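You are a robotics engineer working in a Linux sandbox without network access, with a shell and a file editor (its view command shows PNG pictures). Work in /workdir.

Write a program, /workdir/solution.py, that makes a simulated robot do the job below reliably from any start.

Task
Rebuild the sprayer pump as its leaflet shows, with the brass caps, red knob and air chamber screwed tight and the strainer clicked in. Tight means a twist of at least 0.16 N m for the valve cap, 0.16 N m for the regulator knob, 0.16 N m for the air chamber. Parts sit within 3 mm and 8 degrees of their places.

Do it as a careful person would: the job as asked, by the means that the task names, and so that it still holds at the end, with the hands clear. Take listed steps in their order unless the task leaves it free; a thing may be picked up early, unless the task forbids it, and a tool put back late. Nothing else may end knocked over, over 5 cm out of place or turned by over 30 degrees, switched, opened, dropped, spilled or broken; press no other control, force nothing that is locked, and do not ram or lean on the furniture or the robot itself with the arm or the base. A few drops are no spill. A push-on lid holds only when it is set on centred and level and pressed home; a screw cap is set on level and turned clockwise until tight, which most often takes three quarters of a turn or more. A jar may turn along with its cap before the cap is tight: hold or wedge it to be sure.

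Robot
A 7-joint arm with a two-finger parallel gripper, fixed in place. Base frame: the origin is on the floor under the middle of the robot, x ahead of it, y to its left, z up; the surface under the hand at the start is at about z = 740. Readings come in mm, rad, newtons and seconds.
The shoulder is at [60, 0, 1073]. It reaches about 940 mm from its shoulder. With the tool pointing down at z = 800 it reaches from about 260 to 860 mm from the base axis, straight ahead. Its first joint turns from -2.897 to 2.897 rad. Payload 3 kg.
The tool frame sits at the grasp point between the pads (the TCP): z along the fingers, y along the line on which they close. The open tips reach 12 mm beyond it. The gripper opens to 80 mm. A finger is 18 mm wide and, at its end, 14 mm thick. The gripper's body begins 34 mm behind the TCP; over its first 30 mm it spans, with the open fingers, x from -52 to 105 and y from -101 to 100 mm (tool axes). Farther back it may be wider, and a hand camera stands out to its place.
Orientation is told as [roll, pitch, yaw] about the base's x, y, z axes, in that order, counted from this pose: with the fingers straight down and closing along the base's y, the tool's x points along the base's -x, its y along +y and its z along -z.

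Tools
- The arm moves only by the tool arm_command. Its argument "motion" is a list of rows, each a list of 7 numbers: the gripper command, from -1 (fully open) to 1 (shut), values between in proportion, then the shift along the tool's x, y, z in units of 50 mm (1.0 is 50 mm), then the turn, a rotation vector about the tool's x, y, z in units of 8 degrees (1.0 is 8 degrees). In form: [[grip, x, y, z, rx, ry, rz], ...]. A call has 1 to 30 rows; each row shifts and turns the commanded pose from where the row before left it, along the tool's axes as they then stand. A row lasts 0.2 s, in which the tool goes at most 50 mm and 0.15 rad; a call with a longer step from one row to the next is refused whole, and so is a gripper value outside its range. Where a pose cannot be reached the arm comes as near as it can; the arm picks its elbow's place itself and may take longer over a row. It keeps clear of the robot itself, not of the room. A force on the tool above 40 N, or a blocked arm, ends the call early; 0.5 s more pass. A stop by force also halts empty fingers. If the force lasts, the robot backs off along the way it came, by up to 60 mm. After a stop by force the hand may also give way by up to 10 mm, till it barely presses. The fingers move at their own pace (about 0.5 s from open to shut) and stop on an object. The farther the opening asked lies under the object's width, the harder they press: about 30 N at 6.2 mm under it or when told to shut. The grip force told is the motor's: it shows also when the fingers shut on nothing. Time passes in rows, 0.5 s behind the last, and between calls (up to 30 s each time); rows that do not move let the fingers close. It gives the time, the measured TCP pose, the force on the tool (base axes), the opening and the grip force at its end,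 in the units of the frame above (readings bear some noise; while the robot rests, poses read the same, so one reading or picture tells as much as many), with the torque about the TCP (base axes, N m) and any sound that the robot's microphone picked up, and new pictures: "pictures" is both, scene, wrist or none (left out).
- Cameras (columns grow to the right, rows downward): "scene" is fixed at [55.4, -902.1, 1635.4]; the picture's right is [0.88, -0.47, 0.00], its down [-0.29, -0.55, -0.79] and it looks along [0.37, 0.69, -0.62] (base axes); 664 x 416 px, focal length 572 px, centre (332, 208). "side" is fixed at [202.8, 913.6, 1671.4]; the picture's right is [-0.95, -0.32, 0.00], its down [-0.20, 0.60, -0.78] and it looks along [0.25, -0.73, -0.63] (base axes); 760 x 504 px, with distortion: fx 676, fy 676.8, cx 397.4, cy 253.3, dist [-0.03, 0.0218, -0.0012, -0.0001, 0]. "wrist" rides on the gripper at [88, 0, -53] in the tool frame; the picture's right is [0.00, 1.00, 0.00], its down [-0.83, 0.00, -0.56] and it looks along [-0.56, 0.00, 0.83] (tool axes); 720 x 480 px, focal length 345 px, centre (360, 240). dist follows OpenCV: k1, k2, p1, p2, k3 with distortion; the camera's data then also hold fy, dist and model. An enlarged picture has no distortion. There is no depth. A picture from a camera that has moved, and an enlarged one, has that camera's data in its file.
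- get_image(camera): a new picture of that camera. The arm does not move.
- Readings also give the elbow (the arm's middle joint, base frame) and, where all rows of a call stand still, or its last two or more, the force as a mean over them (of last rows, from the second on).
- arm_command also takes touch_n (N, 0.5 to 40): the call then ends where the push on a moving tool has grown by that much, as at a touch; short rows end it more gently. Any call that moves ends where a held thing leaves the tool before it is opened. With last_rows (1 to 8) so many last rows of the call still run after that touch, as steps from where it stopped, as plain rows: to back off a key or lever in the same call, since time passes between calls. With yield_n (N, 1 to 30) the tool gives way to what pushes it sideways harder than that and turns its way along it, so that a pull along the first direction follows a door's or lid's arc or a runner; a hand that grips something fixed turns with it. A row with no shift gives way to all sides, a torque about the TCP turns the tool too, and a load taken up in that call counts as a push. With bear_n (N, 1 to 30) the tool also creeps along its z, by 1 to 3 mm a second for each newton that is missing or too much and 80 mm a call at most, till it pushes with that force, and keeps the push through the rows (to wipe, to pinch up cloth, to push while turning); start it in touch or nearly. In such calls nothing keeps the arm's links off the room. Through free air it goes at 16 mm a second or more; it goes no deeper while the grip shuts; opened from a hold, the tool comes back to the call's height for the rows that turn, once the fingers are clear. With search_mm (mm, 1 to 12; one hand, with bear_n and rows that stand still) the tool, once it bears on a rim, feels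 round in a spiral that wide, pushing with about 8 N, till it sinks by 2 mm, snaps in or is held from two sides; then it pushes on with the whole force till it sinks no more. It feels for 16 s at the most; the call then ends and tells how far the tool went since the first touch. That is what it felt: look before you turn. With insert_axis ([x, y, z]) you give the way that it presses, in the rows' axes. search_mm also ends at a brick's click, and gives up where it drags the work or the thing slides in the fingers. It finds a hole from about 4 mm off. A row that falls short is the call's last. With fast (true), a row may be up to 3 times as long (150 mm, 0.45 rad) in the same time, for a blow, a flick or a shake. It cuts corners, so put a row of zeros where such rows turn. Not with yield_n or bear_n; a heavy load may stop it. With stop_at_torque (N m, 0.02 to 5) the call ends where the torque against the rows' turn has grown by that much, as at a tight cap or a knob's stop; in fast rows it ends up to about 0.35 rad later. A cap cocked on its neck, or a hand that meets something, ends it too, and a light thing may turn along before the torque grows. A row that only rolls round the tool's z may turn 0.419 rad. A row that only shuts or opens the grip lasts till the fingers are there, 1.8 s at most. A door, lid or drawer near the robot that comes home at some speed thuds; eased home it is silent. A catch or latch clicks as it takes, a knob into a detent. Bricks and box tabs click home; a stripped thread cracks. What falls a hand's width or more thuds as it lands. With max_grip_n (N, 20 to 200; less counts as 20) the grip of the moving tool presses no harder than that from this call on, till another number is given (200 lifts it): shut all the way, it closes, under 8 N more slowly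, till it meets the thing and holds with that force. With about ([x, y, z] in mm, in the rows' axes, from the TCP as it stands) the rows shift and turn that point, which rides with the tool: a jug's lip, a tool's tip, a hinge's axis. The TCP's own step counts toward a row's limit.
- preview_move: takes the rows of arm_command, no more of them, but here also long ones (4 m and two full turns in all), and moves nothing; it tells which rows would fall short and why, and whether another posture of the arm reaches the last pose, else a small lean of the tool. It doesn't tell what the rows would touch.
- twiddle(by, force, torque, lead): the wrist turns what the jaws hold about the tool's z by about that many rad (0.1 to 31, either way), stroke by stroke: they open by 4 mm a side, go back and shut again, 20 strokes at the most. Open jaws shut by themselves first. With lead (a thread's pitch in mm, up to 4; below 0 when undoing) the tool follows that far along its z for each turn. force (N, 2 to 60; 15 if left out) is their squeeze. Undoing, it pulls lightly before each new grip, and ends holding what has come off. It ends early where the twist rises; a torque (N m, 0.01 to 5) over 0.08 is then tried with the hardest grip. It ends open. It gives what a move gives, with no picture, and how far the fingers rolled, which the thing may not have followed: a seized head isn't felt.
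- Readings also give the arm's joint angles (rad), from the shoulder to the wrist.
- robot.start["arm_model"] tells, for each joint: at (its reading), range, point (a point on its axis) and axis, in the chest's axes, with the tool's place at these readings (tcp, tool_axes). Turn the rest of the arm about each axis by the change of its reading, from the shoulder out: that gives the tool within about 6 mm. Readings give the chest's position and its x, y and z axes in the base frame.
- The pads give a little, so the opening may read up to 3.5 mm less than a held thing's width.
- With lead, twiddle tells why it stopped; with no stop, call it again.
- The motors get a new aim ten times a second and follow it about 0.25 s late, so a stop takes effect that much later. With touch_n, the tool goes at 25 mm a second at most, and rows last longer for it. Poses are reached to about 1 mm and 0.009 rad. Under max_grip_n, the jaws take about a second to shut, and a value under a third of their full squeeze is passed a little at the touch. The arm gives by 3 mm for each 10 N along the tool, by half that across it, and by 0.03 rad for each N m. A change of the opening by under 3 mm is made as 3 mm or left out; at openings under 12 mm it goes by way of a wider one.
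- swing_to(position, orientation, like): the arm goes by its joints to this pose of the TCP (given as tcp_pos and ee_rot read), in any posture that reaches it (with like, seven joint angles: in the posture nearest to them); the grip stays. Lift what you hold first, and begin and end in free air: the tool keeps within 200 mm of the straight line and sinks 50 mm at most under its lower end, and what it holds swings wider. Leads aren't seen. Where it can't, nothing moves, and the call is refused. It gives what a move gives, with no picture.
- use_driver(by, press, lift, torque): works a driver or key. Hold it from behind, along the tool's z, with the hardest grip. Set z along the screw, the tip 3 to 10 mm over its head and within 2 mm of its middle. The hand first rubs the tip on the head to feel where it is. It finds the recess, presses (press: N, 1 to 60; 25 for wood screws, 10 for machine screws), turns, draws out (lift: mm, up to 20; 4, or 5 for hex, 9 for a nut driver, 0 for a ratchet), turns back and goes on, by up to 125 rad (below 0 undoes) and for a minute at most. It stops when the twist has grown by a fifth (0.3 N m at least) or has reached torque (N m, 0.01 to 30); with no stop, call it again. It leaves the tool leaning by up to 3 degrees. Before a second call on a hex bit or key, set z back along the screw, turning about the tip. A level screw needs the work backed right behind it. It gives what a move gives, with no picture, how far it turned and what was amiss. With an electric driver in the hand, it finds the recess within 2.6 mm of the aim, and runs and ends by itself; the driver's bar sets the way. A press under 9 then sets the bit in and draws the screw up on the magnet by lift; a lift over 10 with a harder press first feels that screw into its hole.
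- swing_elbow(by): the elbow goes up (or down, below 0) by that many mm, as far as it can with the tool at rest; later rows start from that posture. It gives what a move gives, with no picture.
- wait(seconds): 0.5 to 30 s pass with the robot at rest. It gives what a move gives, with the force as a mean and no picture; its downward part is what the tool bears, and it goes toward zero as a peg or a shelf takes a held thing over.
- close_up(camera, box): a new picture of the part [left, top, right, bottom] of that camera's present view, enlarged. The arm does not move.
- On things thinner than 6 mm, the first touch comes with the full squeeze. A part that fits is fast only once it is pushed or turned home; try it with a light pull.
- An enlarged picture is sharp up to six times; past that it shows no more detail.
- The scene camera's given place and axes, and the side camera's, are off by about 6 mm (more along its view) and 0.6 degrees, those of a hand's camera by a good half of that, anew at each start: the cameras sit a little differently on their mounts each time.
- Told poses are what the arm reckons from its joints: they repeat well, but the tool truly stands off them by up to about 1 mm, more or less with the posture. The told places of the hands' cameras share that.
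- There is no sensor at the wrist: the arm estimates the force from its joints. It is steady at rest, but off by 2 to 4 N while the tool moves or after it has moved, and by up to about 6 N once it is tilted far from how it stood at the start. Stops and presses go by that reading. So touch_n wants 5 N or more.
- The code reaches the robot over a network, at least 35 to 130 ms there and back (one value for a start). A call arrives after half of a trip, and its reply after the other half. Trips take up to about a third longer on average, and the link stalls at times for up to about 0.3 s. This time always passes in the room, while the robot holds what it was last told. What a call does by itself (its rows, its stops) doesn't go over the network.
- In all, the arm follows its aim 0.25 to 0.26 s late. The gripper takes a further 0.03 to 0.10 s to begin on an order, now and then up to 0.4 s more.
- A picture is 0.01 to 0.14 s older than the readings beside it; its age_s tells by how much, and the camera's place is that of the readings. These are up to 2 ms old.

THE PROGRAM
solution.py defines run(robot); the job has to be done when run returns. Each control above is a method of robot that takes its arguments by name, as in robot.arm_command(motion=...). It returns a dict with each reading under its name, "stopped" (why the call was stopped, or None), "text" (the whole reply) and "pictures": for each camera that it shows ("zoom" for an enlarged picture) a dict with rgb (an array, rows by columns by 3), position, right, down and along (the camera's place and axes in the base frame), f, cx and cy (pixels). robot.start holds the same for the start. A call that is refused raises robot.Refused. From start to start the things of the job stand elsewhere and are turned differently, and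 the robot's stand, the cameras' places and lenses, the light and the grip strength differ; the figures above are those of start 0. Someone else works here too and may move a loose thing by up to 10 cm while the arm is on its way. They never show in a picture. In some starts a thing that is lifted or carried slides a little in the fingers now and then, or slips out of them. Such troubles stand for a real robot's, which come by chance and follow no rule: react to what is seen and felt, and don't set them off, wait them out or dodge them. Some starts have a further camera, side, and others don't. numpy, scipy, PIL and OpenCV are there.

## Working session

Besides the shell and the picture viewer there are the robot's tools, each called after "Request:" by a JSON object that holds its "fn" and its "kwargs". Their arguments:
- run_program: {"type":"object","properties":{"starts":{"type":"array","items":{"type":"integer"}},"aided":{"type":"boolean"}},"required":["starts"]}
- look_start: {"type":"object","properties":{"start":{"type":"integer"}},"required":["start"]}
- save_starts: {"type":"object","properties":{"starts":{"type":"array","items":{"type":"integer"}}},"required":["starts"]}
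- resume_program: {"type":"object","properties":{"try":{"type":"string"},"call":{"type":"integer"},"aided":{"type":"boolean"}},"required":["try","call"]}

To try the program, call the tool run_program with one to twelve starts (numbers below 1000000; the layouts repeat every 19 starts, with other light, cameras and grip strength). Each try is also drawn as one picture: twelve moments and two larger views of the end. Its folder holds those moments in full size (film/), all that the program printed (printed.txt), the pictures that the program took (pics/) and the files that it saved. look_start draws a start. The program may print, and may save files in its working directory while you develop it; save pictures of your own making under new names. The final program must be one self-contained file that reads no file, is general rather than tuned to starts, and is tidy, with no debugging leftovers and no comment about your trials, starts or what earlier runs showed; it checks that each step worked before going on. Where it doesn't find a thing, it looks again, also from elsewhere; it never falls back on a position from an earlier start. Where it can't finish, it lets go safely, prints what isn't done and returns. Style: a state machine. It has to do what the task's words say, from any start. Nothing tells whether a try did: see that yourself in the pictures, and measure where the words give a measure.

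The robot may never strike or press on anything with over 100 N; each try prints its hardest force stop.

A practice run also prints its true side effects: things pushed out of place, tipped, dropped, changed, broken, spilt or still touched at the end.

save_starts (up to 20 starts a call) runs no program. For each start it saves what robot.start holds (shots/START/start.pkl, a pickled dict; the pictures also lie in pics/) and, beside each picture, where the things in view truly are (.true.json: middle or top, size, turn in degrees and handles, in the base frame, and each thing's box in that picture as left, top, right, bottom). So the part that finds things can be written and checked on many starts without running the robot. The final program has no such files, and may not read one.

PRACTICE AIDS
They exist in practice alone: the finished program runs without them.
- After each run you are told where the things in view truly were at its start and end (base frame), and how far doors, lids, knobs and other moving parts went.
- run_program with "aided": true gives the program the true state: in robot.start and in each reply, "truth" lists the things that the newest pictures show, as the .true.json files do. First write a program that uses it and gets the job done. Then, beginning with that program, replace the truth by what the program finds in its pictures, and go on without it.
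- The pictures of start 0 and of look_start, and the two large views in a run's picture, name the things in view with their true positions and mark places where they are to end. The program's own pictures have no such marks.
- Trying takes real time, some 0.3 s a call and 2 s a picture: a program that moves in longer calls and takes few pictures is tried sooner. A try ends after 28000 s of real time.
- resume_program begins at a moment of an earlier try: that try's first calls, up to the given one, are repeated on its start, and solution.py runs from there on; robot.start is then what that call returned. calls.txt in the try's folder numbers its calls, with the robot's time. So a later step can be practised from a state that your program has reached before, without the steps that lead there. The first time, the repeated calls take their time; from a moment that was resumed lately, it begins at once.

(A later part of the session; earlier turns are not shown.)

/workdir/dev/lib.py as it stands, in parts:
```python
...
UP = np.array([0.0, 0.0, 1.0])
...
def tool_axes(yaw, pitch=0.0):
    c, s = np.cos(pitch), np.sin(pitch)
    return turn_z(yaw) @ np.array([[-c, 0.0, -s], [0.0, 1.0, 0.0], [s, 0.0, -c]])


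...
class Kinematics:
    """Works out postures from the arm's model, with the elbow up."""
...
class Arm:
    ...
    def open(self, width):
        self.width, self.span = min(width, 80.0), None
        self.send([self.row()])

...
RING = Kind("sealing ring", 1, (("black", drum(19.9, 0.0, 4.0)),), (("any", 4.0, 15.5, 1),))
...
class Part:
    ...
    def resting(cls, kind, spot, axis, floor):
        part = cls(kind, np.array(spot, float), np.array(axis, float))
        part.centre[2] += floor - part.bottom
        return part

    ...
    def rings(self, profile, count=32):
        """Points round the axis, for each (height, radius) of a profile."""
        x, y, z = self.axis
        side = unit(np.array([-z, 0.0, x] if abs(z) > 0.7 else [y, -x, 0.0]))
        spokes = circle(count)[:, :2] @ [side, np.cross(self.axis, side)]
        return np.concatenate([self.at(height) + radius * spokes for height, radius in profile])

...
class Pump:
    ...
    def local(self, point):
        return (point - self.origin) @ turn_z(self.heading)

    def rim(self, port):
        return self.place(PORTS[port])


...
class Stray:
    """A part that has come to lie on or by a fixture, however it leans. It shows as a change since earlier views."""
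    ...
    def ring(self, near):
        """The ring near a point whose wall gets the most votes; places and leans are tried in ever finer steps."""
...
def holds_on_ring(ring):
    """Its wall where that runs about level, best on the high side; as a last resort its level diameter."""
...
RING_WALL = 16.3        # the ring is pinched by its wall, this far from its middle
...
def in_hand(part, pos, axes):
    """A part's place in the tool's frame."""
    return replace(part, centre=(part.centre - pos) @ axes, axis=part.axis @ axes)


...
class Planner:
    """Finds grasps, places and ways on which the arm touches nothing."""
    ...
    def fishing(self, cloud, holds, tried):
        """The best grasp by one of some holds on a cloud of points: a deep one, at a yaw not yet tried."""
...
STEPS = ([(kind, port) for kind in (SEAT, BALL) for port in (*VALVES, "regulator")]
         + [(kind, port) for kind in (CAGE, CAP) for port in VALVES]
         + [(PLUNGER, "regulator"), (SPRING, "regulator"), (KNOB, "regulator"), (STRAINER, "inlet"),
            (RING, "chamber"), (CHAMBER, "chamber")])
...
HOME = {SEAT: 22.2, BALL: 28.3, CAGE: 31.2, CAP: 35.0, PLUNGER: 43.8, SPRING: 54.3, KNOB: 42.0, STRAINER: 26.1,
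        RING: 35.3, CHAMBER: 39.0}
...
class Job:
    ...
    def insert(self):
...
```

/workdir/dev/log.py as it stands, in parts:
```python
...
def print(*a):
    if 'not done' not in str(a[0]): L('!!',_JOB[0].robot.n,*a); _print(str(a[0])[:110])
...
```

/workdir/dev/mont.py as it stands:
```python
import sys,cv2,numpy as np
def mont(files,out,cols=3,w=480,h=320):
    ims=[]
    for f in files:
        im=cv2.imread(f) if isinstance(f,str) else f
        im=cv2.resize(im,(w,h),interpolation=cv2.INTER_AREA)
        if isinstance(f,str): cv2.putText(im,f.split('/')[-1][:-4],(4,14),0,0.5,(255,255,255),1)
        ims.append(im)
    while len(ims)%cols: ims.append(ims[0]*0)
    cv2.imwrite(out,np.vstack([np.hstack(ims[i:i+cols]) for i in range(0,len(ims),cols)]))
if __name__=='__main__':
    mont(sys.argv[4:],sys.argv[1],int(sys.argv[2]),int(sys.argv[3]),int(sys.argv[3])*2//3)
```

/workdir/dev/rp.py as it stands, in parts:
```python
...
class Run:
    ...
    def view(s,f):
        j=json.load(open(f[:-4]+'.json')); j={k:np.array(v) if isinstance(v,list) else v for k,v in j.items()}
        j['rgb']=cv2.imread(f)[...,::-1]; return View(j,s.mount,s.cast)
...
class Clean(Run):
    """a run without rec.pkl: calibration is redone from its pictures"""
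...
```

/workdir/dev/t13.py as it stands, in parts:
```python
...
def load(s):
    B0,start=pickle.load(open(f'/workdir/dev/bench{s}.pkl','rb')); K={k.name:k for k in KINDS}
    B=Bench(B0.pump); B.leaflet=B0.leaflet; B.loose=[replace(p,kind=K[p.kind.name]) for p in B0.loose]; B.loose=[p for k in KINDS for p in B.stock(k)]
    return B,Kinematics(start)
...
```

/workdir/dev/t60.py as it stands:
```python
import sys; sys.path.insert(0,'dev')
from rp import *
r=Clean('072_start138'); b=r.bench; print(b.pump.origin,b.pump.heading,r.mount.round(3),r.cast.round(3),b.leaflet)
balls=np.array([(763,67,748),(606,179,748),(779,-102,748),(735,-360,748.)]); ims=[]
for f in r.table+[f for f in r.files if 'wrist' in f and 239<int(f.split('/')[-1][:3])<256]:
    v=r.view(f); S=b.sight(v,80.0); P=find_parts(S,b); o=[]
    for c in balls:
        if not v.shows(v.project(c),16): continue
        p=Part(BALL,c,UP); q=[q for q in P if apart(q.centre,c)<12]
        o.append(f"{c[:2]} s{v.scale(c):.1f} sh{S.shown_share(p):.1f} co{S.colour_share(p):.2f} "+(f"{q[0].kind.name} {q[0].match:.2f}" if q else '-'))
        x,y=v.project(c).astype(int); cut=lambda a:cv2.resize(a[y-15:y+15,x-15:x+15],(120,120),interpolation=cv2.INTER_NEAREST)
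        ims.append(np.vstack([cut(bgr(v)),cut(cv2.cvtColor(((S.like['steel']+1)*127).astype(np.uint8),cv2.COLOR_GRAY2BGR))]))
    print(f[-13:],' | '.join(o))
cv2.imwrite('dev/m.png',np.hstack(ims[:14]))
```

View /workdir/dev/m.png

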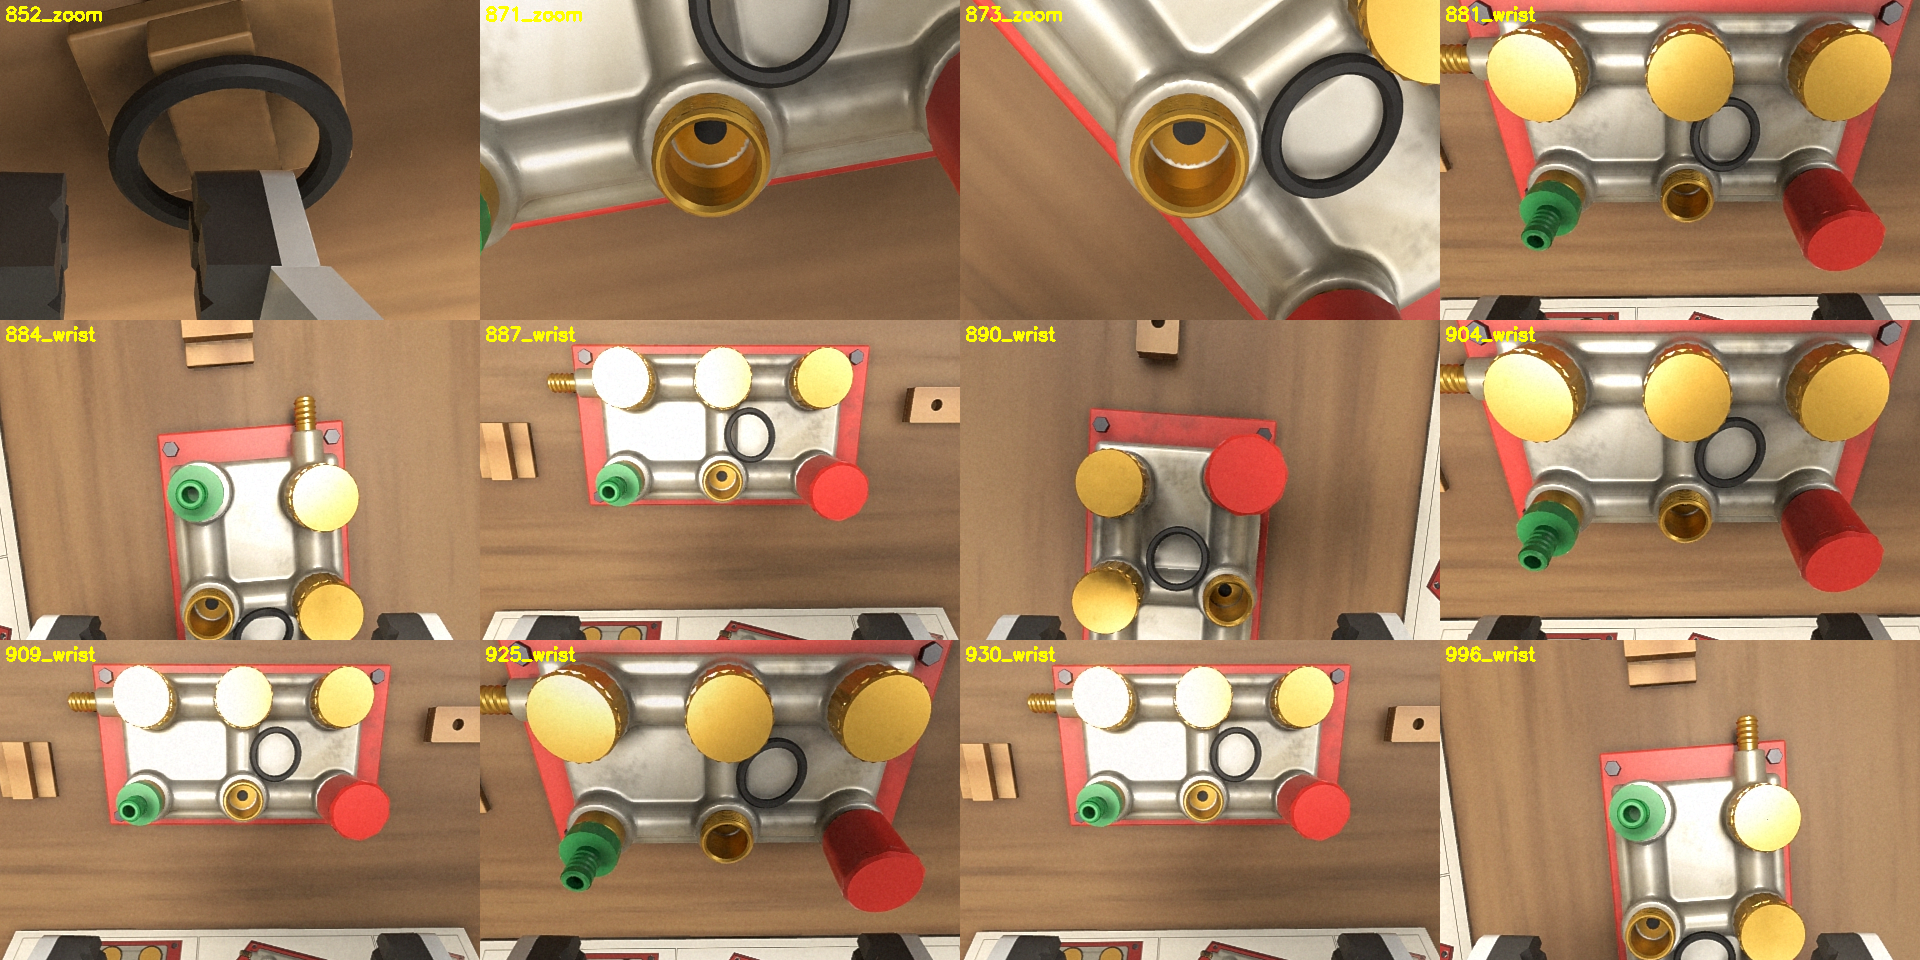

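```bash
cd /workdir && cat dev/lib.py; ls runs/072_start141/pics | grep png | sort -n | head -16 | tr '\n' ' '; cat > dev/t63.py <<'E'
import sys; sys.path.insert(0,'dev')
from rp import *
r=Clean('072_start141'); b=r.bench; pump=b.pump
st=pickle.load(open('shots/0/start.pkl','rb')); K=Kinematics(st); P=Planner(K,b); P.thorough=True
def fitted(step):
    kind,port=step; return Part.resting(kind,pump.rim(port),UP,pump.origin[2]+HOME[kind])
b.fitted=[fitted(s) for s in STEPS[:-2]]
own=[f for f in r.files if '/000_' not in f]
bef=[r.view(f) for f in own[1:8:2]]
views=[r.view(r.d+f'/pics/{n}_wrist.png') for n in (881,884,887,890)]
S=Stray(RING,bef,views,b); c=S.cloud(); ring=S.ring(c.mean(axis=0))
print(pump.origin,pump.heading,'ring',pump.local(ring.centre).round(1),ring.axis.round(2))
cloud=ring.rings([(2.0,15.7),(2.0,19.7)],72); tried=[]
for i in range(5):
    g=P.fishing(cloud,holds_on_ring(ring),tried); tried.append(g.pose[3])
    held=in_hand(ring,g.pose[:3],tool_axes(*g.pose[3:]))
    sh=held.rings([(0.7*4,RING_WALL)]); s=sh[np.linalg.norm(sh*(3,1,0),axis=1).argmin()]
    print(pump.local(g.pose[:3]).round(1),g.pose[3:].round(2),'span',g.span,'open',g.opening,'merit',round(g.merit,1),'held',held.centre.round(1),'shoulder',s.round(1))
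E
timeout 500 python dev/t63.py
```

```text
"""Rebuilds the sprayer pump from its loose parts, in the order of its leaflet.

Lengths are in mm, angles in rad. The tool is always held with its closing axis level, so that
its orientation is a yaw about the vertical and a pitch about that axis (above 0: camera side up).
"""
from dataclasses import dataclass, field, replace
from enum import Enum, auto
from functools import cached_property, lru_cache
from itertools import islice, product

import cv2
import numpy as np
from scipy.ndimage import gaussian_filter1d, map_coordinates
from scipy.optimize import least_squares
from scipy.spatial import cKDTree
from scipy.spatial.transform import Rotation

# ------------------------------------------------------------------------------------ geometry

UP = np.array([0.0, 0.0, 1.0])
TABLE_Z = 740.0
SHOULDER_X = 60.0
YAW_MIDDLE = 0.78                       # the middle of the last joint's range, counted from the arm's bearing
CAMERA_AT = np.array([88.0, 0.0, -53.0])
CAMERA_AXES = np.array([[0.0, -0.827, -0.562], [1.0, 0.0, 0.0], [0.0, -0.562, 0.827]])
TIP = 12.0                              # how far the fingertips reach beyond the TCP


def unit(v):
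    return v / np.linalg.norm(v, axis=-1, keepdims=True)


def wrap(angle):
    return (angle + np.pi) % (2 * np.pi) - np.pi


def level(angle):
    """The level unit vector of a bearing."""
    return np.array([np.cos(angle), np.sin(angle), 0.0])


def turn_z(angle):
    c, s = np.cos(angle), np.sin(angle)
    return np.array([[c, -s, 0.0], [s, c, 0.0], [0.0, 0.0, 1.0]])


def tool_axes(yaw, pitch=0.0):
    c, s = np.cos(pitch), np.sin(pitch)
    return turn_z(yaw) @ np.array([[-c, 0.0, -s], [0.0, 1.0, 0.0], [s, 0.0, -c]])


def bearing(point):
    return np.arctan2(point[1], point[0] - SHOULDER_X)


def at_height(point, z):
    return np.array([point[0], point[1], z], float)


def apart(a, b):
    """The level distance of two points."""
    return float(np.hypot(a[0] - b[0], a[1] - b[1]))


def circle(count):
    angles = np.arange(count) * 2 * np.pi / count
    return np.column_stack([np.cos(angles), np.sin(angles), np.zeros(count)])


def corners(low, high):
    return np.array([(x, y, z) for x in (low[0], high[0]) for y in (low[1], high[1]) for z in (low[2], high[2])], float)


def lattice(low, high, spacing):
    """Points all over the surface of a box."""
    ticks = [np.linspace(a, b, int(np.ceil((b - a) / spacing)) + 1) for a, b in zip(low, high)]
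    points = np.stack(np.meshgrid(*ticks), axis=-1).reshape(-1, 3)
    return points[np.any((points == low) | (points == high), axis=1)]


def make_pose(pos, yaw, pitch=0.0):
    return np.array([*pos, yaw, pitch], float)


def raised(pose, by):
    return pose + (0.0, 0.0, by, 0.0, 0.0)


def camera_pose(eye, yaw, pitch=0.0):
    """The pose that puts the hand camera at eye."""
    return make_pose(eye - tool_axes(yaw, pitch) @ CAMERA_AT, yaw, pitch)


class Trouble(Exception):
    """A step did not go as planned."""


# ------------------------------------------------------------------------------------- the arm

# Balls that fill the forearm: the share of the way from wrist to elbow, and how far they stand out to its left.
FOREARM = ((0.0, -12.0), (0.0, 35.0), (0.0, 75.0), (0.15, 0.0), (0.15, 65.0), (0.3, 50.0), (0.45, 20.0), (0.6, 0.0),
           (0.8, 0.0))
BOWL = np.vstack([circle(int(26 * np.cos(angle))) * np.cos(angle) - UP * np.sin(angle)
                  for angle in np.arange(0.0, 1.5, 0.24)])      # the lower half of a unit ball


class Kinematics:
    """Works out postures from the arm's model, with the elbow up."""

    def __init__(self, start):
        model, chest = start["arm_model"], np.array(start["chest position"], float)
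        axes = np.array(start["chest axes"], float)
        self.at, self.limits = np.array(model["at"]), np.array(model["range"]) + (0.06, -0.06)
        self.limits[2:5] = (-1.0, 1.0), (0.62, self.limits[3, 1]), (-1.4, 1.4)  # elbow up and bent, wrist not flipped
        self.points, self.axes = chest + np.array(model["point"]) @ axes, np.array(model["axis"]) @ axes
        self.tcp, self.tool = chest + np.array(model["tcp"]) @ axes, (np.array(model["tool_axes"]) @ axes).T

    def forward(self, joints):
        """The joints' points and axes, the TCP and the tool's axes."""
        turns = Rotation.from_rotvec(self.axes * (joints - self.at)[:, None]).as_matrix()
        turn, shift, points, axes = np.eye(3), np.zeros(3), [], []
        for point, axis, own in zip(self.points, self.axes, turns):
            points.append(turn @ point + shift)
            axes.append(turn @ axis)
            turn = turn @ own
            shift = points[-1] - turn @ point
        return np.array(points), np.array(axes), turn @ self.tcp + shift, turn @ self.tool

    def out_of_range(self, pose):
        """A quick test for poses beyond the stretched arm, or so near that the folded one could not rise from them."""
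        along = tool_axes(*pose[3:])[:, 2]
        span = pose[:3] - 207.0 * along - self.points[0]
        return (np.hypot(span @ along, np.linalg.norm(np.cross(span, along)) - 88.0) > 716.5
                or np.hypot(*span[:2]) + 88.0 * along[2] < 235.0)

    def solve(self, pose, joints=None):
        """The joint angles for a pose, starting from given ones; None if it is out of reach."""
        if joints is None:
            nearer = pose[:3] - 0.25 * apart(pose, self.points[0]) * level(bearing(pose)) + UP * 60.0
            level_tool = make_pose(nearer, pose[3])
            joints = np.array([bearing(pose), 0.3, 0.0, 2.0, 0.0, 0.85, bearing(pose) - pose[3]])
            for share in (0.0, 0.5):
                joints = self.approach(level_tool + share * (pose - level_tool), joints, 5)[0]
        joints, reached = self.approach(pose, joints, 30)
        return joints if reached else None

    def reaches_past(self, pose, by):
        """Whether a pose is within reach with some millimetres to spare."""
        return self.solve(pose + (*level(bearing(pose)) * by, 0.0, 0.0)) is not None

    def rises_from(self, pose):
        """Whether the tool can go straight up from a pose, as far as it must to travel."""
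        return all(self.solve(raised(pose, by)) is not None for by in (45.0, 90.0))

    def approach(self, pose, joints, rounds):
        goal = tool_axes(*pose[3:])
        for _ in range(rounds):
            points, axes, tcp, tool = self.forward(joints)
            miss = np.r_[(pose[:3] - tcp) / 300.0, Rotation.from_matrix(goal @ tool.T).as_rotvec()]
            if np.linalg.norm(miss) < 0.002:
                return joints, True
            at_limit = np.min(abs(joints[:, None] - self.limits), axis=1) < 1e-6
            ease = np.where(at_limit, 0.2, 1.0) * (1, 1, 0.3, 1, 1, 1, 1)
            slopes = np.hstack([np.cross(axes, tcp - points) / 300.0, axes]).T * ease
            step = slopes.T @ np.linalg.solve(slopes @ slopes.T + 1e-4 * np.eye(6), miss) * ease
            joints = np.clip(joints + step / max(1.0, abs(step).max() / 0.35), *self.limits.T)
        return joints, False

    def links(self, joints):
        """Points on the underside of the forearm and the wrist."""
        points, axes, _, _ = self.forward(joints)
        elbow, wrist, head = points[3], points[5], points[6] - axes[6] * ((points[6] - points[5]) @ axes[6])
        middles = [(wrist + (elbow - wrist) * share + axes[5] * aside, 60.0) for share, aside in FOREARM]
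        middles += [(head + axes[6] * along, 52.0) for along in (-15.0, 30.0, 70.0)]
        return np.vstack([middle + radius * BOWL for middle, radius in middles])


class Arm:
    """Absolute moves on top of the robot's relative rows.

    aim is the commanded pose, width the commanded opening and span the width of a firmly held part.
    """

    def __init__(self, robot):
        self.robot, self.heard = robot, ""
        self.read(robot.start)
        self.take_stock()
        self.width, self.span = self.opening, None

    def read(self, reply):
        self.reply = reply
        self.pos = np.array(reply["tcp_pos"], float)
        self.axes = Rotation.from_euler("xyz", reply["ee_rot"]).as_matrix() @ tool_axes(0.0)
        self.joints = np.array(reply["joint angles"], float)
        self.opening = reply["opening"]
        self.force = np.array(reply.get("mean force", reply["wrist_force"]), float)
        self.heard += str(reply.get("heard", ""))
        return reply

    def take_stock(self):
        """Takes the measured pose for the commanded one, after a call that ended who knows where."""
        near = bearing(self.pos) - self.joints[6]
        yaw = near + wrap(np.arctan2(-self.axes[0, 1], self.axes[1, 1]) - near)
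        self.aim = make_pose(self.pos, yaw, np.arctan2(self.axes[2, 0], -self.axes[2, 2]))

    def anchor(self, joints=None):
        """Sets the robot's commanded pose to the one counted here, in a given posture. Only in free air."""
        joints = self.joints if joints is None else joints
        self.read(self.robot.swing_to(position=self.aim[:3].tolist(), like=joints.tolist(),
                                      orientation=[0.0, float(self.aim[4]), float(wrap(self.aim[3]))]))

    def row(self, shift=(0.0, 0.0, 0.0), turn=(0.0, 0.0, 0.0)):
        grip = np.clip(1.0 - self.width / 40.0, -1.0, 1.0)
        return [float(v) for v in (grip, *np.divide(shift, 50.0), *np.divide(turn, np.radians(8.0)))]

    def rows_through(self, poses, step):
        rows, last = [], self.aim
        for pose in poses:
            change = pose - last
            count = int(np.ceil(max(np.linalg.norm(change[:3]) / step, np.hypot(*change[3:]) / 0.14, 1e-6)))
            for i in range(count):
                a, b = last + change * i / count, last + change * (i + 1) / count
                axes = tool_axes(*a[3:])
                turn = Rotation.from_matrix(axes.T @ tool_axes(*b[3:])).as_rotvec()
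                rows.append(self.row(axes.T @ (b - a)[:3], turn))
            last = pose
        return rows

    def send(self, rows, **options):
        """Runs rows; gives the reason why they were cut short, if they were."""
        for i in range(0, len(rows), 30):
            stopped = self.read(self.robot.arm_command(motion=rows[i:i + 30], **options))["stopped"]
            if self.span is not None and not self.holding():
                raise Trouble("the part has slipped out of the fingers")
            if "out of reach" in self.reply["text"]:
                raise Trouble("the arm fell short of its goal")
            if stopped:
                return stopped
        return None

    def follow(self, *poses, step=45.0, rest=0, **options):
        """Goes through free air by way of poses, then rests for some rows."""
        stopped = self.send(self.rows_through(poses, step) + [self.row()] * rest, **options)
        self.aim = poses[-1].copy()
        if stopped:
            raise Trouble(stopped)

    def rise(self, by, step=10.0, rest=0):
        self.follow(raised(self.aim, by), step=step, rest=rest)

    def lower(self, z, touch, step):
        """Goes straight down till the TCP is at a height; tells whether a touch of so many newtons came first."""
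        goal = raised(self.aim, z - self.pos[2])
        touched = self.send(self.rows_through([goal], step), touch_n=touch) is not None
        self.aim = raised(goal, self.pos[2] - goal[2]) if touched else goal
        return touched

    def push(self, by, rest):
        """Presses on downward by some millimetres, unless a jolt cuts that short."""
        goal = raised(self.aim, -by)
        jolted = self.send(self.rows_through([goal], by + 1.0) + [self.row()] * rest)
        self.aim = raised(goal, self.pos[2] - goal[2]) if jolted else goal

    def land(self, z, touch=9.0):
        """Goes slowly down to a height, or onto what lies in the way; gives the height reached."""
        self.push(1.5 if self.lower(z, touch, 1.5) else 0.0, rest=1)
        return self.pos[2]

    def ease_off(self):
        """Stops pressing down."""
        if self.aim[2] < self.pos[2] - 0.5:
            self.rise(self.pos[2] - self.aim[2], step=3.0)

    def settle(self, pos, within=0.3):
        """Nudges the tool, against the joints' friction, till it stands at pos."""
        for _ in range(4):
            miss = pos - self.pos
            if np.linalg.norm(miss * (1.0, 1.0, 0.5)) < within:
                break
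            self.follow(self.aim + (*miss * 0.8, 0.0, 0.0), rest=1)

    def feel_for_hole(self, push, radius):
        """Bears down and feels round for the way in."""
        self.send([self.row()] * 3, bear_n=push, search_mm=radius)
        self.take_stock()

    def twiddle(self, **how):
        """Turns what stands between the fingers; gives the reason why it stopped, if it did."""
        stopped = self.read(self.robot.twiddle(**how))["stopped"]
        self.take_stock()
        self.width = self.opening
        return stopped

    def roll_to(self, angle):
        """Turns the hand about its own axis till the last joint stands at an angle."""
        turn = angle - self.joints[6]
        count = int(abs(turn) / 0.3) + 1
        stopped = self.send([self.row(turn=(0.0, 0.0, turn / count))] * count + [self.row()])
        self.take_stock()
        if stopped:
            raise Trouble(stopped)

    def feel_twist(self, least):
        """Grips hard and turns clockwise by small steps; tells whether the thing bears that twist."""
        self.width = 0.0
        self.send([self.row()] * 3)
        idle, twist = self.reply["ft_torque"][2], 0.0
        for _ in range(6):
            stopped = self.send([self.row(turn=(0.0, 0.0, 0.01)), self.row(), self.row()])
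            twist = self.reply["ft_torque"][2] - idle
            if stopped or twist >= least:
                break
        self.take_stock()
        return twist >= least

    def open(self, width):
        self.width, self.span = min(width, 80.0), None
        self.send([self.row()])

    def let_go(self, width):
        """Opens the fingers round a thing that is fixed; tells whether they came off it cleanly.

        A pad that sticks to it draws the hand aside. It is peeled off with a pull and a small clockwise turn.
        """
        for peels in range(4):
            pos, opening, aim = self.pos, self.opening, self.aim
            self.open(width)
            if apart(self.pos, pos) < 2.0:
                return not peels
            away = 7.0 * np.sign(width - opening) * unit(at_height(pos - self.pos, 0.0))
            self.open(width + 10.0)
            self.follow(*(aim + (*away, turn, 0.0) for turn in (0.0, -0.1, -0.2)), rest=1)
            self.follow(aim, rest=1)
        return False

    def close(self, span):
        """Shuts the fingers firmly on a thing of that width; tells whether they hold such a thing."""
        self.width = span - 7.0
        self.send([self.row()] * 2)
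        self.span = span if span - 4.0 < self.opening < span + 2.0 else None
        return self.span is not None

    def seize(self):
        """Shuts the fingers slowly on a thing of any width; tells whether it comes along under a light pull."""
< truncated lines 345-2179 >
...tips over on the ball till it meets the bore, unless it is slid up to the bore on that side."""
        arm, plunger = self.arm, self.fitted_part((PLUNGER, "regulator"))
        self.look_at(plunger.at(PLUNGER.height), 130.0)
        view = self.zoom(plunger.points(), 9.0)
        self.note("lean", view)
        lean, side = lean_of(plunger, self.bench.pump.rim("regulator"), view)
        if lean < np.interp(self.setbacks, (2.0, 8.0), LEANS):
            return self.tick_off()
        self.setbacks += 1
        self.part = self.fitted_part()
        self.grasp = self.planner.at_port(self.part, side)
        if self.grasp is None:
            raise Trouble("there is no room for the fingers round the spring")
        self.come_over()
        self.straddle()
        if not arm.close(self.grasp.span):
            raise Trouble("the fingers hold no spring")
        arm.land(self.grasp.pose[2] - 3.5, 6.0)     # pressed down, the spring levels the plunger and takes it along
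        arm.follow(arm.aim + (*side * 3.5, 0.0, 0.0), step=1.0, rest=1)
        arm.ease_off()
        arm.open(self.grasp.opening)
        arm.rise(25.0)
        arm.anchor()
        return State.STRAIGHTEN

    def nudge(self):
        """Centres the ring between the fingers, from two sides, or presses a seat in with them shut."""
        arm, heading = self.arm, self.bench.pump.heading
        if self.part.kind is RING:
            for yaw in (heading - np.pi / 4, heading + np.pi / 4):
                rim = self.over_port(12.0, yaw, 54.0)
                arm.land(rim[2] + TIP - 7.0)
                arm.open(2.0 * RING.radius - 1.0)
                arm.open(50.0)
                arm.rise(20.0)
        else:
            rim = self.over_port(16.0, heading + 0.8 * (self.setbacks % 3.0 - 1.0), 0.0)
            arm.land(rim[2] + TIP - 1.0, 14.0)
            self.note("poked")
            arm.rise(rim[2] + TIP + 15.0 - arm.aim[2], step=5.0)
            arm.anchor()
        return State.CHECK

    def regrip(self):
        """A part that is well down its thread is turned on; any other is taken off."""
        part = self.part
        self.grasp = self.planner.at_port(part)
        if self.grasp is None:
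            return self.lose(part.centre)
        self.come_over()
        self.straddle()
        threaded = part.kind in SCREWED and part.bottom < self.fitted_part().bottom + 3.5
        return State.SCREW if threaded and self.setbacks < 6.0 else State.TAKE_OFF

    def take_off(self):
        arm, part = self.arm, self.part
        if part.kind in SCREWED:
            for _ in range(2):
                if arm.twiddle(by=-31.0, force=30.0, lead=-LEAD):
                    break
            part.centre[2] += arm.pos[2] - self.grasp.pose[2]
        self.lift()
        self.at_port = False
        arm.rise(25.0)
        arm.aim[4] = 0.0
        arm.anchor()
        return State.PUT_DOWN

    # ---- setbacks and the end

    def lose(self, spot):
        """Notes where the part was last known to be; gives the state in which to look for it."""
        self.lost_at, self.at_port = spot, False
        self.bench.upset.add(self.part.kind)
        return State.SEARCH if self.setbacks > 3.0 and apart(spot, self.bench.pump.origin) < BOUNCE else State.SURVEY

    def search(self):
        bench, kind, views, self.lost_at = self.bench, self.part.kind, [], None
        for pose, _ in self.first_looks:
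            self.travel(pose, 80.0)
            views.append(self.picture())
        stray = Stray(kind, [view for _, view in self.first_looks], views, bench)
        cloud = stray.cloud()
        self.note("search", (views, cloud))
        if cloud is None and self.part in bench.loose and self.part.match > 0.6:
            cloud = self.part.points(48)
        if cloud is None:
            return State.SURVEY
        if kind is RING:
            self.part = stray.ring(cloud.mean(axis=0))
            self.note("ringfit")
            if apart(self.part.centre, self.fitted_part().centre) < 9.0:
                return State.NUDGE
            cloud, holds = self.part.rings([(2.0, 15.7), (2.0, 19.7)], 72), holds_on_ring(self.part)
        else:
            self.part = Part.resting(kind, cloud.mean(axis=0), UP, np.percentile(cloud[:, 2], 10.0))
            holds = holds_across(kind, cloud)
        bench.swap([part for part in bench.loose
                    if part not in bench.others(kind) and apart(part.centre, self.part.centre) < kind.radius + 6.0])
        self.planner.thorough = True
        self.grasp = self.planner.fishing(cloud, holds, self.tried)
        self.note("plan")
        x, y, _ = bench.pump.local(self.part.centre)
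        if kind is SEAT and abs(x) < 28.0 and abs(y) < 46.0:
            return State.DRAG
        if kind is not RING and abs(x) < 22.0 and 12.0 < abs(y) < 38.0 and (self.grasp is None or len(self.tried) % 2):
            return State.SHOVE
        return State.SURVEY if self.grasp is None else State.RESCUE

    def drag(self):
        """Draws a seat that has sunk among the pipes to where the fingers get round it."""
        arm, pump = self.arm, self.bench.pump
        goal = pump.place((0.0, np.copysign(58.0, pump.local(self.part.centre)[1]), 0.0))
        stance = self.planner.dragging(self.part, goal)
        if stance is None:
            raise Trouble("there is no room for the fingertips on the seat")
        self.setbacks += 1
        self.travel(raised(stance.pose, 45.0), 0.0)
        arm.land(stance.pose[2] - 5.0, 7.0)
        self.note("on top")
        arm.send(arm.rows_through([make_pose(at_height(goal, arm.aim[2]), arm.aim[3])], 2.0), bear_n=7.0)
        self.note("dragged")
        arm.take_stock()
        arm.rise(45.0)
        arm.anchor()
        return State.SEARCH

    def shove(self):
        """Pushes a part away from the cross pipe, with the shut fingertips just over that."""
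        arm, pump = self.arm, self.bench.pump
        side = np.sign(pump.local(self.part.centre)[1])
        stance = self.planner.shoving(side)
        if stance is None:
            raise Trouble(f"there is no room for the fingertips behind the {self.part.kind.name}")
        self.setbacks += 1
        self.travel(raised(stance.pose, 45.0), 0.0)
        if not arm.lower(stance.pose[2], 7.0, 2.0):
            end = make_pose(arm.aim[:3] + 34.0 * level(pump.heading + side * np.pi / 2), *arm.aim[3:])
            arm.send(arm.rows_through([end], 1.5), touch_n=10.0)
            arm.take_stock()
        self.note("shoved")
        arm.rise(45.0, step=5.0)
        arm.anchor()
        return State.SEARCH

    def rescue(self):
        arm, grasp, kind = self.arm, self.grasp, self.part.kind
        self.tried.append(grasp.pose[3])
        self.travel(raised(grasp.pose, 45.0), grasp.opening)
        arm.land(grasp.pose[2] - 5.0, 7.0)
        arm.ease_off()
        self.held = in_hand(self.part, arm.pos, arm.axes)
        self.note(f"landed {arm.pos[2] - grasp.pose[2]:.1f} depth {TIP - self.held.centre[2]:.1f}")
        shoulders = self.held.rings([(0.7 * min(kind.height, 2.0 * kind.radius), RING_WALL * (kind is RING))])
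        shoulder = shoulders[np.linalg.norm(shoulders * (3.0, 1.0, 0.0), axis=1).argmin()]
        if shoulder[2] < TIP and arm.seize():       # shutting on its very edge would wedge the fingers
            self.note("seized")
            return State.PUT_DOWN
        print(f"the fingers hold no {kind.name}")
        self.held = None
        self.setbacks += 1
        arm.open(grasp.opening)
        arm.rise(45.0)
        arm.anchor()
        return State.SEARCH if len(self.tried) % 3 else State.SURVEY

    def recover(self):
        arm = self.arm
        if not self.calibrated:
            return State.FIND_PUMP
        if self.held is not None and arm.holding():
            arm.rise(25.0)
            arm.anchor()
            self.at_port = False
            if self.grasp.purpose is Purpose.FIT or self.setbacks > 3:
                self.grasp.purpose = Purpose.SHIFT
            return State.PUT_DOWN
        spot, lost, self.held = arm.pos, self.held is not None, None
        if lost and self.part.kind is self.todo[0][0] and apart(spot, self.fitted_part().centre) < 45.0:
            self.at_port = True
        arm.open(max(arm.opening + 6.0, 36.0 if self.at_port else 25.0))
        arm.rise(max(self.bench.pump.origin[2] + 130.0 - arm.pos[2], 10.0), step=15.0)
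        arm.anchor(self.kinematics.solve(arm.aim))
        if self.at_port:
            return State.CHECK
        upset = self.part is not None and self.part.kind in self.bench.upset
        return self.lose(spot) if lost or upset else State.SURVEY

    def leave(self):
        arm = self.arm
        if arm.holding():
            arm.lower(TABLE_Z + TIP, 6.0, 3.0)
        arm.open(arm.opening + 12.0)
        arm.rise(max(TABLE_Z + 200.0 - arm.pos[2], 10.0), step=20.0)
        return State.END

    def note(self, *what):
        pass


def has_moved(part, sight):
    """Whether a sight shows that a part is no longer where it was measured."""
    if sight.shown_share(part) < 0.4:
        return False
    seen, agree = fit_resting(part, [sight])
    shifted = apart(seen.centre, part.centre) > 2.5 or seen.axis @ part.axis < 0.99
    return sight.colour_share(part) < 0.45 or (agree > 0.5 and shifted)


def lightness(view):
    return np.log(cv2.GaussianBlur(view.rgb, (0, 0), 1.0).sum(axis=2) + 24.0)


def shows_foot(part, view):
    """Whether the end of a cage, cap or knob that is taken for its top is really its open foot."""
    radii, light = (2.0, 7.0) if part.kind is CAGE else np.arange(12.0, 16.3, 0.25), lightness(view)
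    rings = np.array([sample(light, view.project(part.rings([(part.kind.height, radius)], 36))) for radius in radii])
    if part.kind is CAGE:       # its top has a dark spot in the middle
        return np.median(rings[1] - rings[0]) < 0.6
    return np.mean(np.max(rings[4:] - rings[:-4], axis=0) > 0.06) > 0.36    # the foot shows the edge of its thread


def by_pattern(part, sight, bench):
    """Measures a steel part anew if it has the pattern of a lying cage or spring, whose outlines tell little."""
    if part.kind not in (BALL, CAGE, SPRING):
        return part
    light, spots = lightness(sight.view), sight.view.on_plane(sight.view.grid(), part.bottom + 18.0)[..., :2]
    inside = np.linalg.norm(spots - part.centre[:2], axis=-1) < 9.0
    _, labels = cv2.connectedComponents((light < np.percentile(light[inside], 75.0) - 0.8).astype(np.uint8))
    for label in np.flatnonzero(np.bincount(labels[inside])[1:] > 20) + 1:
        spreads, axes = np.linalg.eigh(np.cov(spots[labels == label].T))
        width, length = np.sqrt(12.0 * spreads)
        if part.lying and bench.left(CAGE) and 2.0 < width < 4.2 and 9.8 < length < 12.0:   # a window along its axis
            cage, agree = fit_resting(Part.resting(CAGE, part.centre, (*axes[:, 1], 0.0), part.bottom), [sight])
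            return replace(cage, match=max(part.match, agree))
    slopes = sum(np.gradient(light, axis=i)[inside, None] * unit(np.gradient(spots, axis=i)[inside]) for i in (0, 1))
    spreads, axes = np.linalg.eigh(np.cov(slopes.T * sight.view.scale(part.centre)))
    if not bench.left(SPRING) or spreads[1] < max(9.0 * spreads[0], 0.18):      # coils make strong stripes
        return part
    middle, steel = part.centre, sight.view.grid()[sight.like["steel"] > 0.9]
    steel = sight.view.on_plane(steel, part.bottom + SPRING.radius)
    for _ in range(2):
        middle = np.median(steel[np.linalg.norm(steel - middle, axis=1) < 17.0], axis=0)
    return Part(SPRING, middle, np.append(axes[:, 1], 0.0), match=max(part.match, 0.7))


def mark_shares(part, rim, view):
    """For each mark of a part that is home, how much of it a view shows, of what the port's neck leaves to be seen."""
    like, shares = likeness(view), []
    for colour, least, height, radius, wanted in MARKS[part.kind]:
        pixels = view.project(part.rings([(height, radius)], 48))
        crossing = np.linalg.norm(view.on_plane(pixels, rim[2]) - rim, axis=1)
        seen = crossing > min(NECK_RADIUS + 0.5, radius - 1.0) if part.kind is RING else crossing < BORE_RADIUS - 2.5
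        shares.append(float(np.mean((sample(like[colour], pixels[seen]) > least) == wanted)))
    return shares


def port_share(part, rim, view):
    """The share of a port's mouth, or for the ring of its surroundings, that has a part's colour."""
    radii = np.arange(12.0, 22.0) if part.kind is RING else np.arange(1.0, 11.0)
    pixels = view.project(rim + np.vstack([circle(32) * radius for radius in radii]))
    return float(np.mean(sample(likeness(view)[part.kind.pieces[0][0]], pixels) > 0.5))


def find_edge(image, view, middle, radius, reach):
    """The middle of a level circle near a point, across which an image falls outward, and how clear it is, up to 1."""
    for step in (0.4, 0.1):
        ticks = np.arange(-reach, reach + step / 2, step)
        middles = middle + np.array([[(x, y, 0.0)] for x in ticks for y in ticks])
        inner, outer = (sample(image, view.project(middles + (radius + by) * circle(48))) for by in (-0.4, 0.4))
        scores = np.tanh((inner - outer) / 0.3).mean(axis=1)
        middle, reach = middles[scores.argmax(), 0], step
    return middle, scores.max()


def lean_of(plunger, rim, view):
    """By what angle the plunger leans, and to which side, going by the end of its stem in the middle of the spring."""
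    yellowness = -view.tints()[1]
    end, end_seen = find_edge(lightness(view), view, plunger.at(PLUNGER.height), 4.6, 7.0)
    neck, neck_seen = find_edge(yellowness, view, rim, 14.45, 2.4)
    face, coil = (np.median(sample(yellowness, view.project(end + radius * circle(48)))) for radius in (5.2, 9.3))
    if min(end_seen, neck_seen) < 0.45 or coil > face - 0.35:
        raise Trouble("the spring is not to be seen round the plunger")
    return (apart(end, neck) - 0.55) / (end[2] - neck[2]), unit(at_height(end - neck, 0.0) + 1e-9)


def run(robot):
    Job(robot).run()
000_scene.png 000_side.png 000_wrist.png 006_zoom.png 007_wrist.png 010_zoom.png 011_wrist.png 014_zoom.png 015_wrist.png 019_zoom.png 020_wrist.png 024_wrist.png 027_wrist.png 029_wrist.png 033_wrist.png 035_wrist.png [664.04703753 -59.81263463 740.14186821] 0.0029554093394616753 ring [ 3.  20.6 29.7] [-0.14  0.37  0.92]
[ 2.6  5.3 47.2] [ 0.16 -0.2 ] span 4.0 open 17 merit 8.4 held [ 0.7 15.  17.7] shoulder [-0.1  0.3 10.8]
[ 2.6  5.3 47.2] [ 0.16 -0.2 ] span 4.0 open 17 merit 4.4 held [ 0.7 15.  17.7] shoulder [-0.1  0.3 10.8]
[ 2.6  5.3 47.2] [ 0.16 -0.2 ] span 4.0 open 17 merit 0.4 held [ 0.7 15.  17.7] shoulder [-0.1  0.3 10.8]
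[18.5 27.3 45.7] [-1.44  0.2 ] span 4.0 open 17 merit -1.3 held [ -7.8 -16.2  14.7] shoulder [ 0.8 -2.8 18.1]
[ 2.6  5.3 47.2] [ 0.16 -0.2 ] span 4.0 open 17 merit -3.6 held [ 0.7 15.  17.7] shoulder [-0.1  0.3 10.8]
```

```bash
cd /workdir && rm -f runs/072_start138/cal.pkl; timeout 500 python dev/t60.py | cut -c1-260; cat dev/log.py
```

```text
[ 663.06161006 -210.75210098  740.1017993 ] -0.0005918187556175367 [-4.212e+00  1.726e+00  8.890e-01  1.000e-03  1.000e-03  1.000e-03] [ 0.058 -0.04 ] Leaflet(foot=array([163.3,  -0.7,   0. ]), turn=np.float64(0.0028))
024_wrist.png [763.  67.] s1.1 sh1.0 co1.00 valve ball 0.93 | [ 779. -102.] s1.0 sh1.0 co1.00 valve ball 0.86
026_wrist.png [763.  67.] s1.1 sh1.0 co1.00 valve ball 0.90 | [ 779. -102.] s1.0 sh1.0 co1.00 valve ball 0.86 | [ 735. -360.] s1.1 sh1.0 co0.99 valve ball 0.93
029_wrist.png [ 779. -102.] s0.9 sh1.0 co0.99 valve ball 0.82 | [ 735. -360.] s1.0 sh1.0 co1.00 valve ball 0.84
032_wrist.png [ 779. -102.] s0.8 sh0.0 co0.99 - | [ 735. -360.] s0.8 sh1.0 co1.00 valve ball 0.97
035_wrist.png [763.  67.] s0.8 sh0.0 co1.00 - | [606. 179.] s0.9 sh1.0 co0.97 valve ball 0.85 | [ 779. -102.] s0.8 sh1.0 co1.00 valve ball 0.81 | [ 735. -360.] s0.8 sh0.0 co1.00 -
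037_wrist.png [763.  67.] s0.8 sh1.0 co1.00 valve ball 0.62 | [606. 179.] s0.9 sh1.0 co1.00 valve ball 0.95 | [ 779. -102.] s0.8 sh0.0 co1.00 -
240_wrist.png [763.  67.] s1.4 sh1.0 co1.00 valve ball 0.62 | [606. 179.] s1.3 sh1.0 co1.00 valve ball 0.92
242_wrist.png [763.  67.] s1.4 sh1.0 co0.93 valve ball 0.89 | [606. 179.] s1.3 sh1.0 co0.98 valve ball 0.90
244_wrist.png [763.  67.] s1.3 sh1.0 co1.00 valve ball 0.90 | [ 779. -102.] s1.4 sh1.0 co1.00 valve ball 0.87
247_wrist.png [763.  67.] s1.3 sh1.0 co1.00 valve ball 0.78 | [ 779. -102.] s1.4 sh1.0 co1.00 valve ball 0.78
249_wrist.png [ 779. -102.] s1.2 sh0.0 co0.94 - | [ 735. -360.] s1.4 sh1.0 co1.00 valve ball 0.76
251_wrist.png [ 779. -102.] s1.3 sh1.0 co0.99 valve ball 0.73 | [ 735. -360.] s1.4 sh1.0 co0.95 valve ball 0.85
253_wrist.png [ 735. -360.] s1.3 sh1.0 co0.98 valve ball 0.88
255_wrist.png [ 735. -360.] s1.3 sh0.0 co1.00 -

# ---- dev hooks
import pickle, traceback, zlib
_LOG=open('log.txt','w'); _TR=open('trace.txt','w'); _REC=[]; _SEARCH=[]
def L(*a): _LOG.write(' '.join(str(x) for x in a).replace(', ',',')+'\n'); _LOG.flush()
_print=print
def print(*a):
    if 'not done' not in str(a[0]): L('!!',_JOB[0].robot.n,*a); _print(str(a[0])[:110])
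def PK(p,e='.png'): return {**p,'rgb':cv2.imencode(e,np.asarray(p['rgb'],np.uint8))[1]}
def R(x,n=1): return np.round(np.asarray(x,float),n).tolist()
KNOWN=('text','pictures','truth','stopped','joint angles','joints allow a turn about the tool\'s z of','elbow','chest position','chest axes','time_s','tcp_pos','ee_rot','wrist_force','ft_torque','opening','gripper_force','mean force','stops so far','strokes')
class Spy:
    def __init__(s,r): s.r=r; s.start=r.start; s.Refused=r.Refused; s.n=0; s.truth=[]
    def __getattr__(s,name):
        def call(**k):
            rep=getattr(s.r,name)(**k); s.n+=1
            if rep.get('pictures'): s.truth=rep.get('truth') or []
            if 'tcp_pos' in rep:
                _TR.write(f"{s.n} {rep['time_s']} {name} {[a for a in k if a!='motion']} {rep['tcp_pos']} {rep['ee_rot']} o{rep['opening']} g{rep['gripper_force']} F{rep['wrist_force']} T{rep['ft_torque']} j{R(rep['joint angles'],2)}\n".replace(', ',',')); _TR.flush()
                ex={a:b for a,b in rep.items() if a not in KNOWN and not a.startswith('stopped in')}
                st=rep.get('stopped'); st=None if st and 'as much as was asked' in st else st
                if st or ex: L(f'  #{s.n} {name}',str(st)[:110],str(ex)[:260])
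            return rep
        return call
def _near(job,kind,c):
    T=[t for t in job.robot.truth if t['name']==kind.name]
    t=min(T,key=lambda t:np.linalg.norm(np.array(t['centre'])-c)) if T else None
    return t if t and np.linalg.norm(np.array(t['centre'])-c)<40 else None
def _keep(self,what,p,v,t=None,**more):
    arm=self.arm; _REC.append(dict(what=what,n=self.robot.n,kind=p.kind.name,pic=PK(v.picture,'.jpg'),mount=self.mount,cast=self.cast,pos=arm.pos,axes=arm.axes,opening=arm.opening,centre=p.centre,axis=p.axis,truth=t,**more))
def _note(self,what,sight=None):
    arm=self.arm; s=f'{what} z{arm.pos[2]:.1f} o{arm.opening} F{R(arm.force,0)}'
    if what=='pre':
        p=self.part; q,ag=fit_resting(p,[sight]); t=_near(self,q.kind,q.centre)
        s=f'pre {self.grasp.purpose.name} at{R(p.centre,0)} m{p.match:.2f} y{self.grasp.pose[3]-bearing(arm.pos):.1f} p{self.grasp.pose[4]:.1f} fit{R((q.centre-p.centre)[:2])} {ag:.2f} sh{sight.shown_share(p):.2f} co{sight.colour_share(p):.2f} truth{t and R(np.array(t["centre"])-p.centre)}'
        _keep(self,what,p,sight.view,t)
    if what=='exam':
        p=self.part; t=_near(self,p.kind,p.centre); _keep(self,what,p,sight.view,t)
        if p.upright and not (t and t['tilt']>20): return
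        s=f'exam axis{R(p.axis)} m{p.match:.2f} truth{t and (R(np.array(t["centre"])-p.centre),t["tilt"])}'
    if what in ('over','down'):
        p=self.carried(); S=self.sight_of(p,8.0); t=_near(self,p.kind,p.centre)
        q,ag=fit_outline(p,[S],arm.axes.T[[0,2]],spread=1.0)
        s=f'{what} o{arm.opening} fit{R(((q.centre-p.centre)@arm.axes)[[0,2]])} {ag:.2f} sh{S.shown_share(p):.2f} co{S.colour_share(p):.2f} truth{t and (R((np.array(t["centre"])-p.centre)@arm.axes),t["tilt"])}'
        _keep(self,what,p,S.view,t)
    if what.startswith('check'):
        p=self.fitted_part(); t=_near(self,p.kind,p.centre); s=f'{what} truth{t and (R(np.array(t["centre"])-p.centre),t["tilt"])}'
        _keep(self,'check',p,sight,t)
    if what=='search':
        views,cloud=sight; pump=self.bench.pump; m=None if cloud is None else cloud.mean(0)
        T=[(R(pump.local(np.array(t['centre'])),0),t['tilt']) for t in self.robot.truth if t['name']==self.part.kind.name and apart(t['centre'],pump.origin)<230 and not any(np.linalg.norm(t['centre']-f.centre)<3 for f in self.bench.fitted)]
        s=f'search {None if m is None else (len(cloud),R(pump.local(m),0))} truth{T}'.replace('.0','')
        _SEARCH.append(dict(n=self.robot.n,kind=self.part.kind.name,pics=[PK(v.picture) for v in views],mount=self.mount,cast=self.cast,fitted=[(p.kind.name,p.centre) for p in self.bench.fitted],loose=[(p.kind.name,p.centre,p.axis) for p in self.bench.loose],truth=T))
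    if what=='lean':
        p=self.fitted_part((PLUNGER,'regulator')); q=self.fitted_part((SPRING,'regulator')); t=_near(self,PLUNGER,p.centre); u=_near(self,SPRING,p.centre)
        _keep(self,what,p,sight,t,spring=u,rim=self.bench.pump.rim('regulator'))
        try: a,side=lean_of(p,self.bench.pump.rim('regulator'),sight)
        except Trouble: a,side=np.nan,UP
        s=f'LEAN {np.degrees(a):.1f} {R(side[:2])} truth{t and t["tilt"]} {u and (R(np.array(u["centre"])-q.centre),u["tilt"])}'
    if what=='near':
        S,near=sight; _keep(self,what,self.carried(),S.view)
        s=f'near p{arm.aim[4]:.1f} '+' '.join(f'{p.kind.name.split()[-1]}{R(p.centre[:2]-arm.pos[:2],0)}m{p.match:.2f}{"" if any(overlap(p,q) for q in self.bench.loose) else "NEW"}' for p in near)
    if what=='ringfit': s=f'ringfit {R(self.bench.pump.local(self.part.centre))} tilt {np.degrees(np.arccos(self.part.axis[2])):.0f}'
    if what=='plan':
        g=self.grasp; s='plan '+(f'at{R(self.bench.pump.local(g.pose[:3]),0)} y{wrap(g.pose[3]-self.bench.pump.heading):.1f} p{g.pose[4]:.1f} w{g.span:.0f} o{g.opening}' if g else 'NONE')
    if what.startswith('tight'): s+=f' twist {arm.reply["ft_torque"][2]:.2f}'
    L(f'{arm.reply["time_s"]:.0f}s #{self.robot.n}',(self.part.kind.name.split()[-1] if self.part else ''),s)
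Job.note=_note
_JOB=[None]
def setup(job): pass
def run(robot):
    job=_JOB[0]=Job(Spy(robot)); job.seed=zlib.crc32(np.asarray(robot.start['pictures']['wrist']['rgb']).tobytes()); setup(job)
    try: job.run()
    except Exception: L(traceback.format_exc()); _print(traceback.format_exc()[-400:])
    L('END',len(job.todo))
    pickle.dump(_SEARCH[:14],open('search.pkl','wb'))
    pickle.dump(dict(rec=_REC,before=[PK(v.picture) for _,v in job.first_looks],pump=job.bench and (job.bench.pump.origin,job.bench.pump.heading),leaflet=job.bench and (job.bench.leaflet.foot,job.bench.leaflet.turn)),open('rec.pkl','wb'))
```

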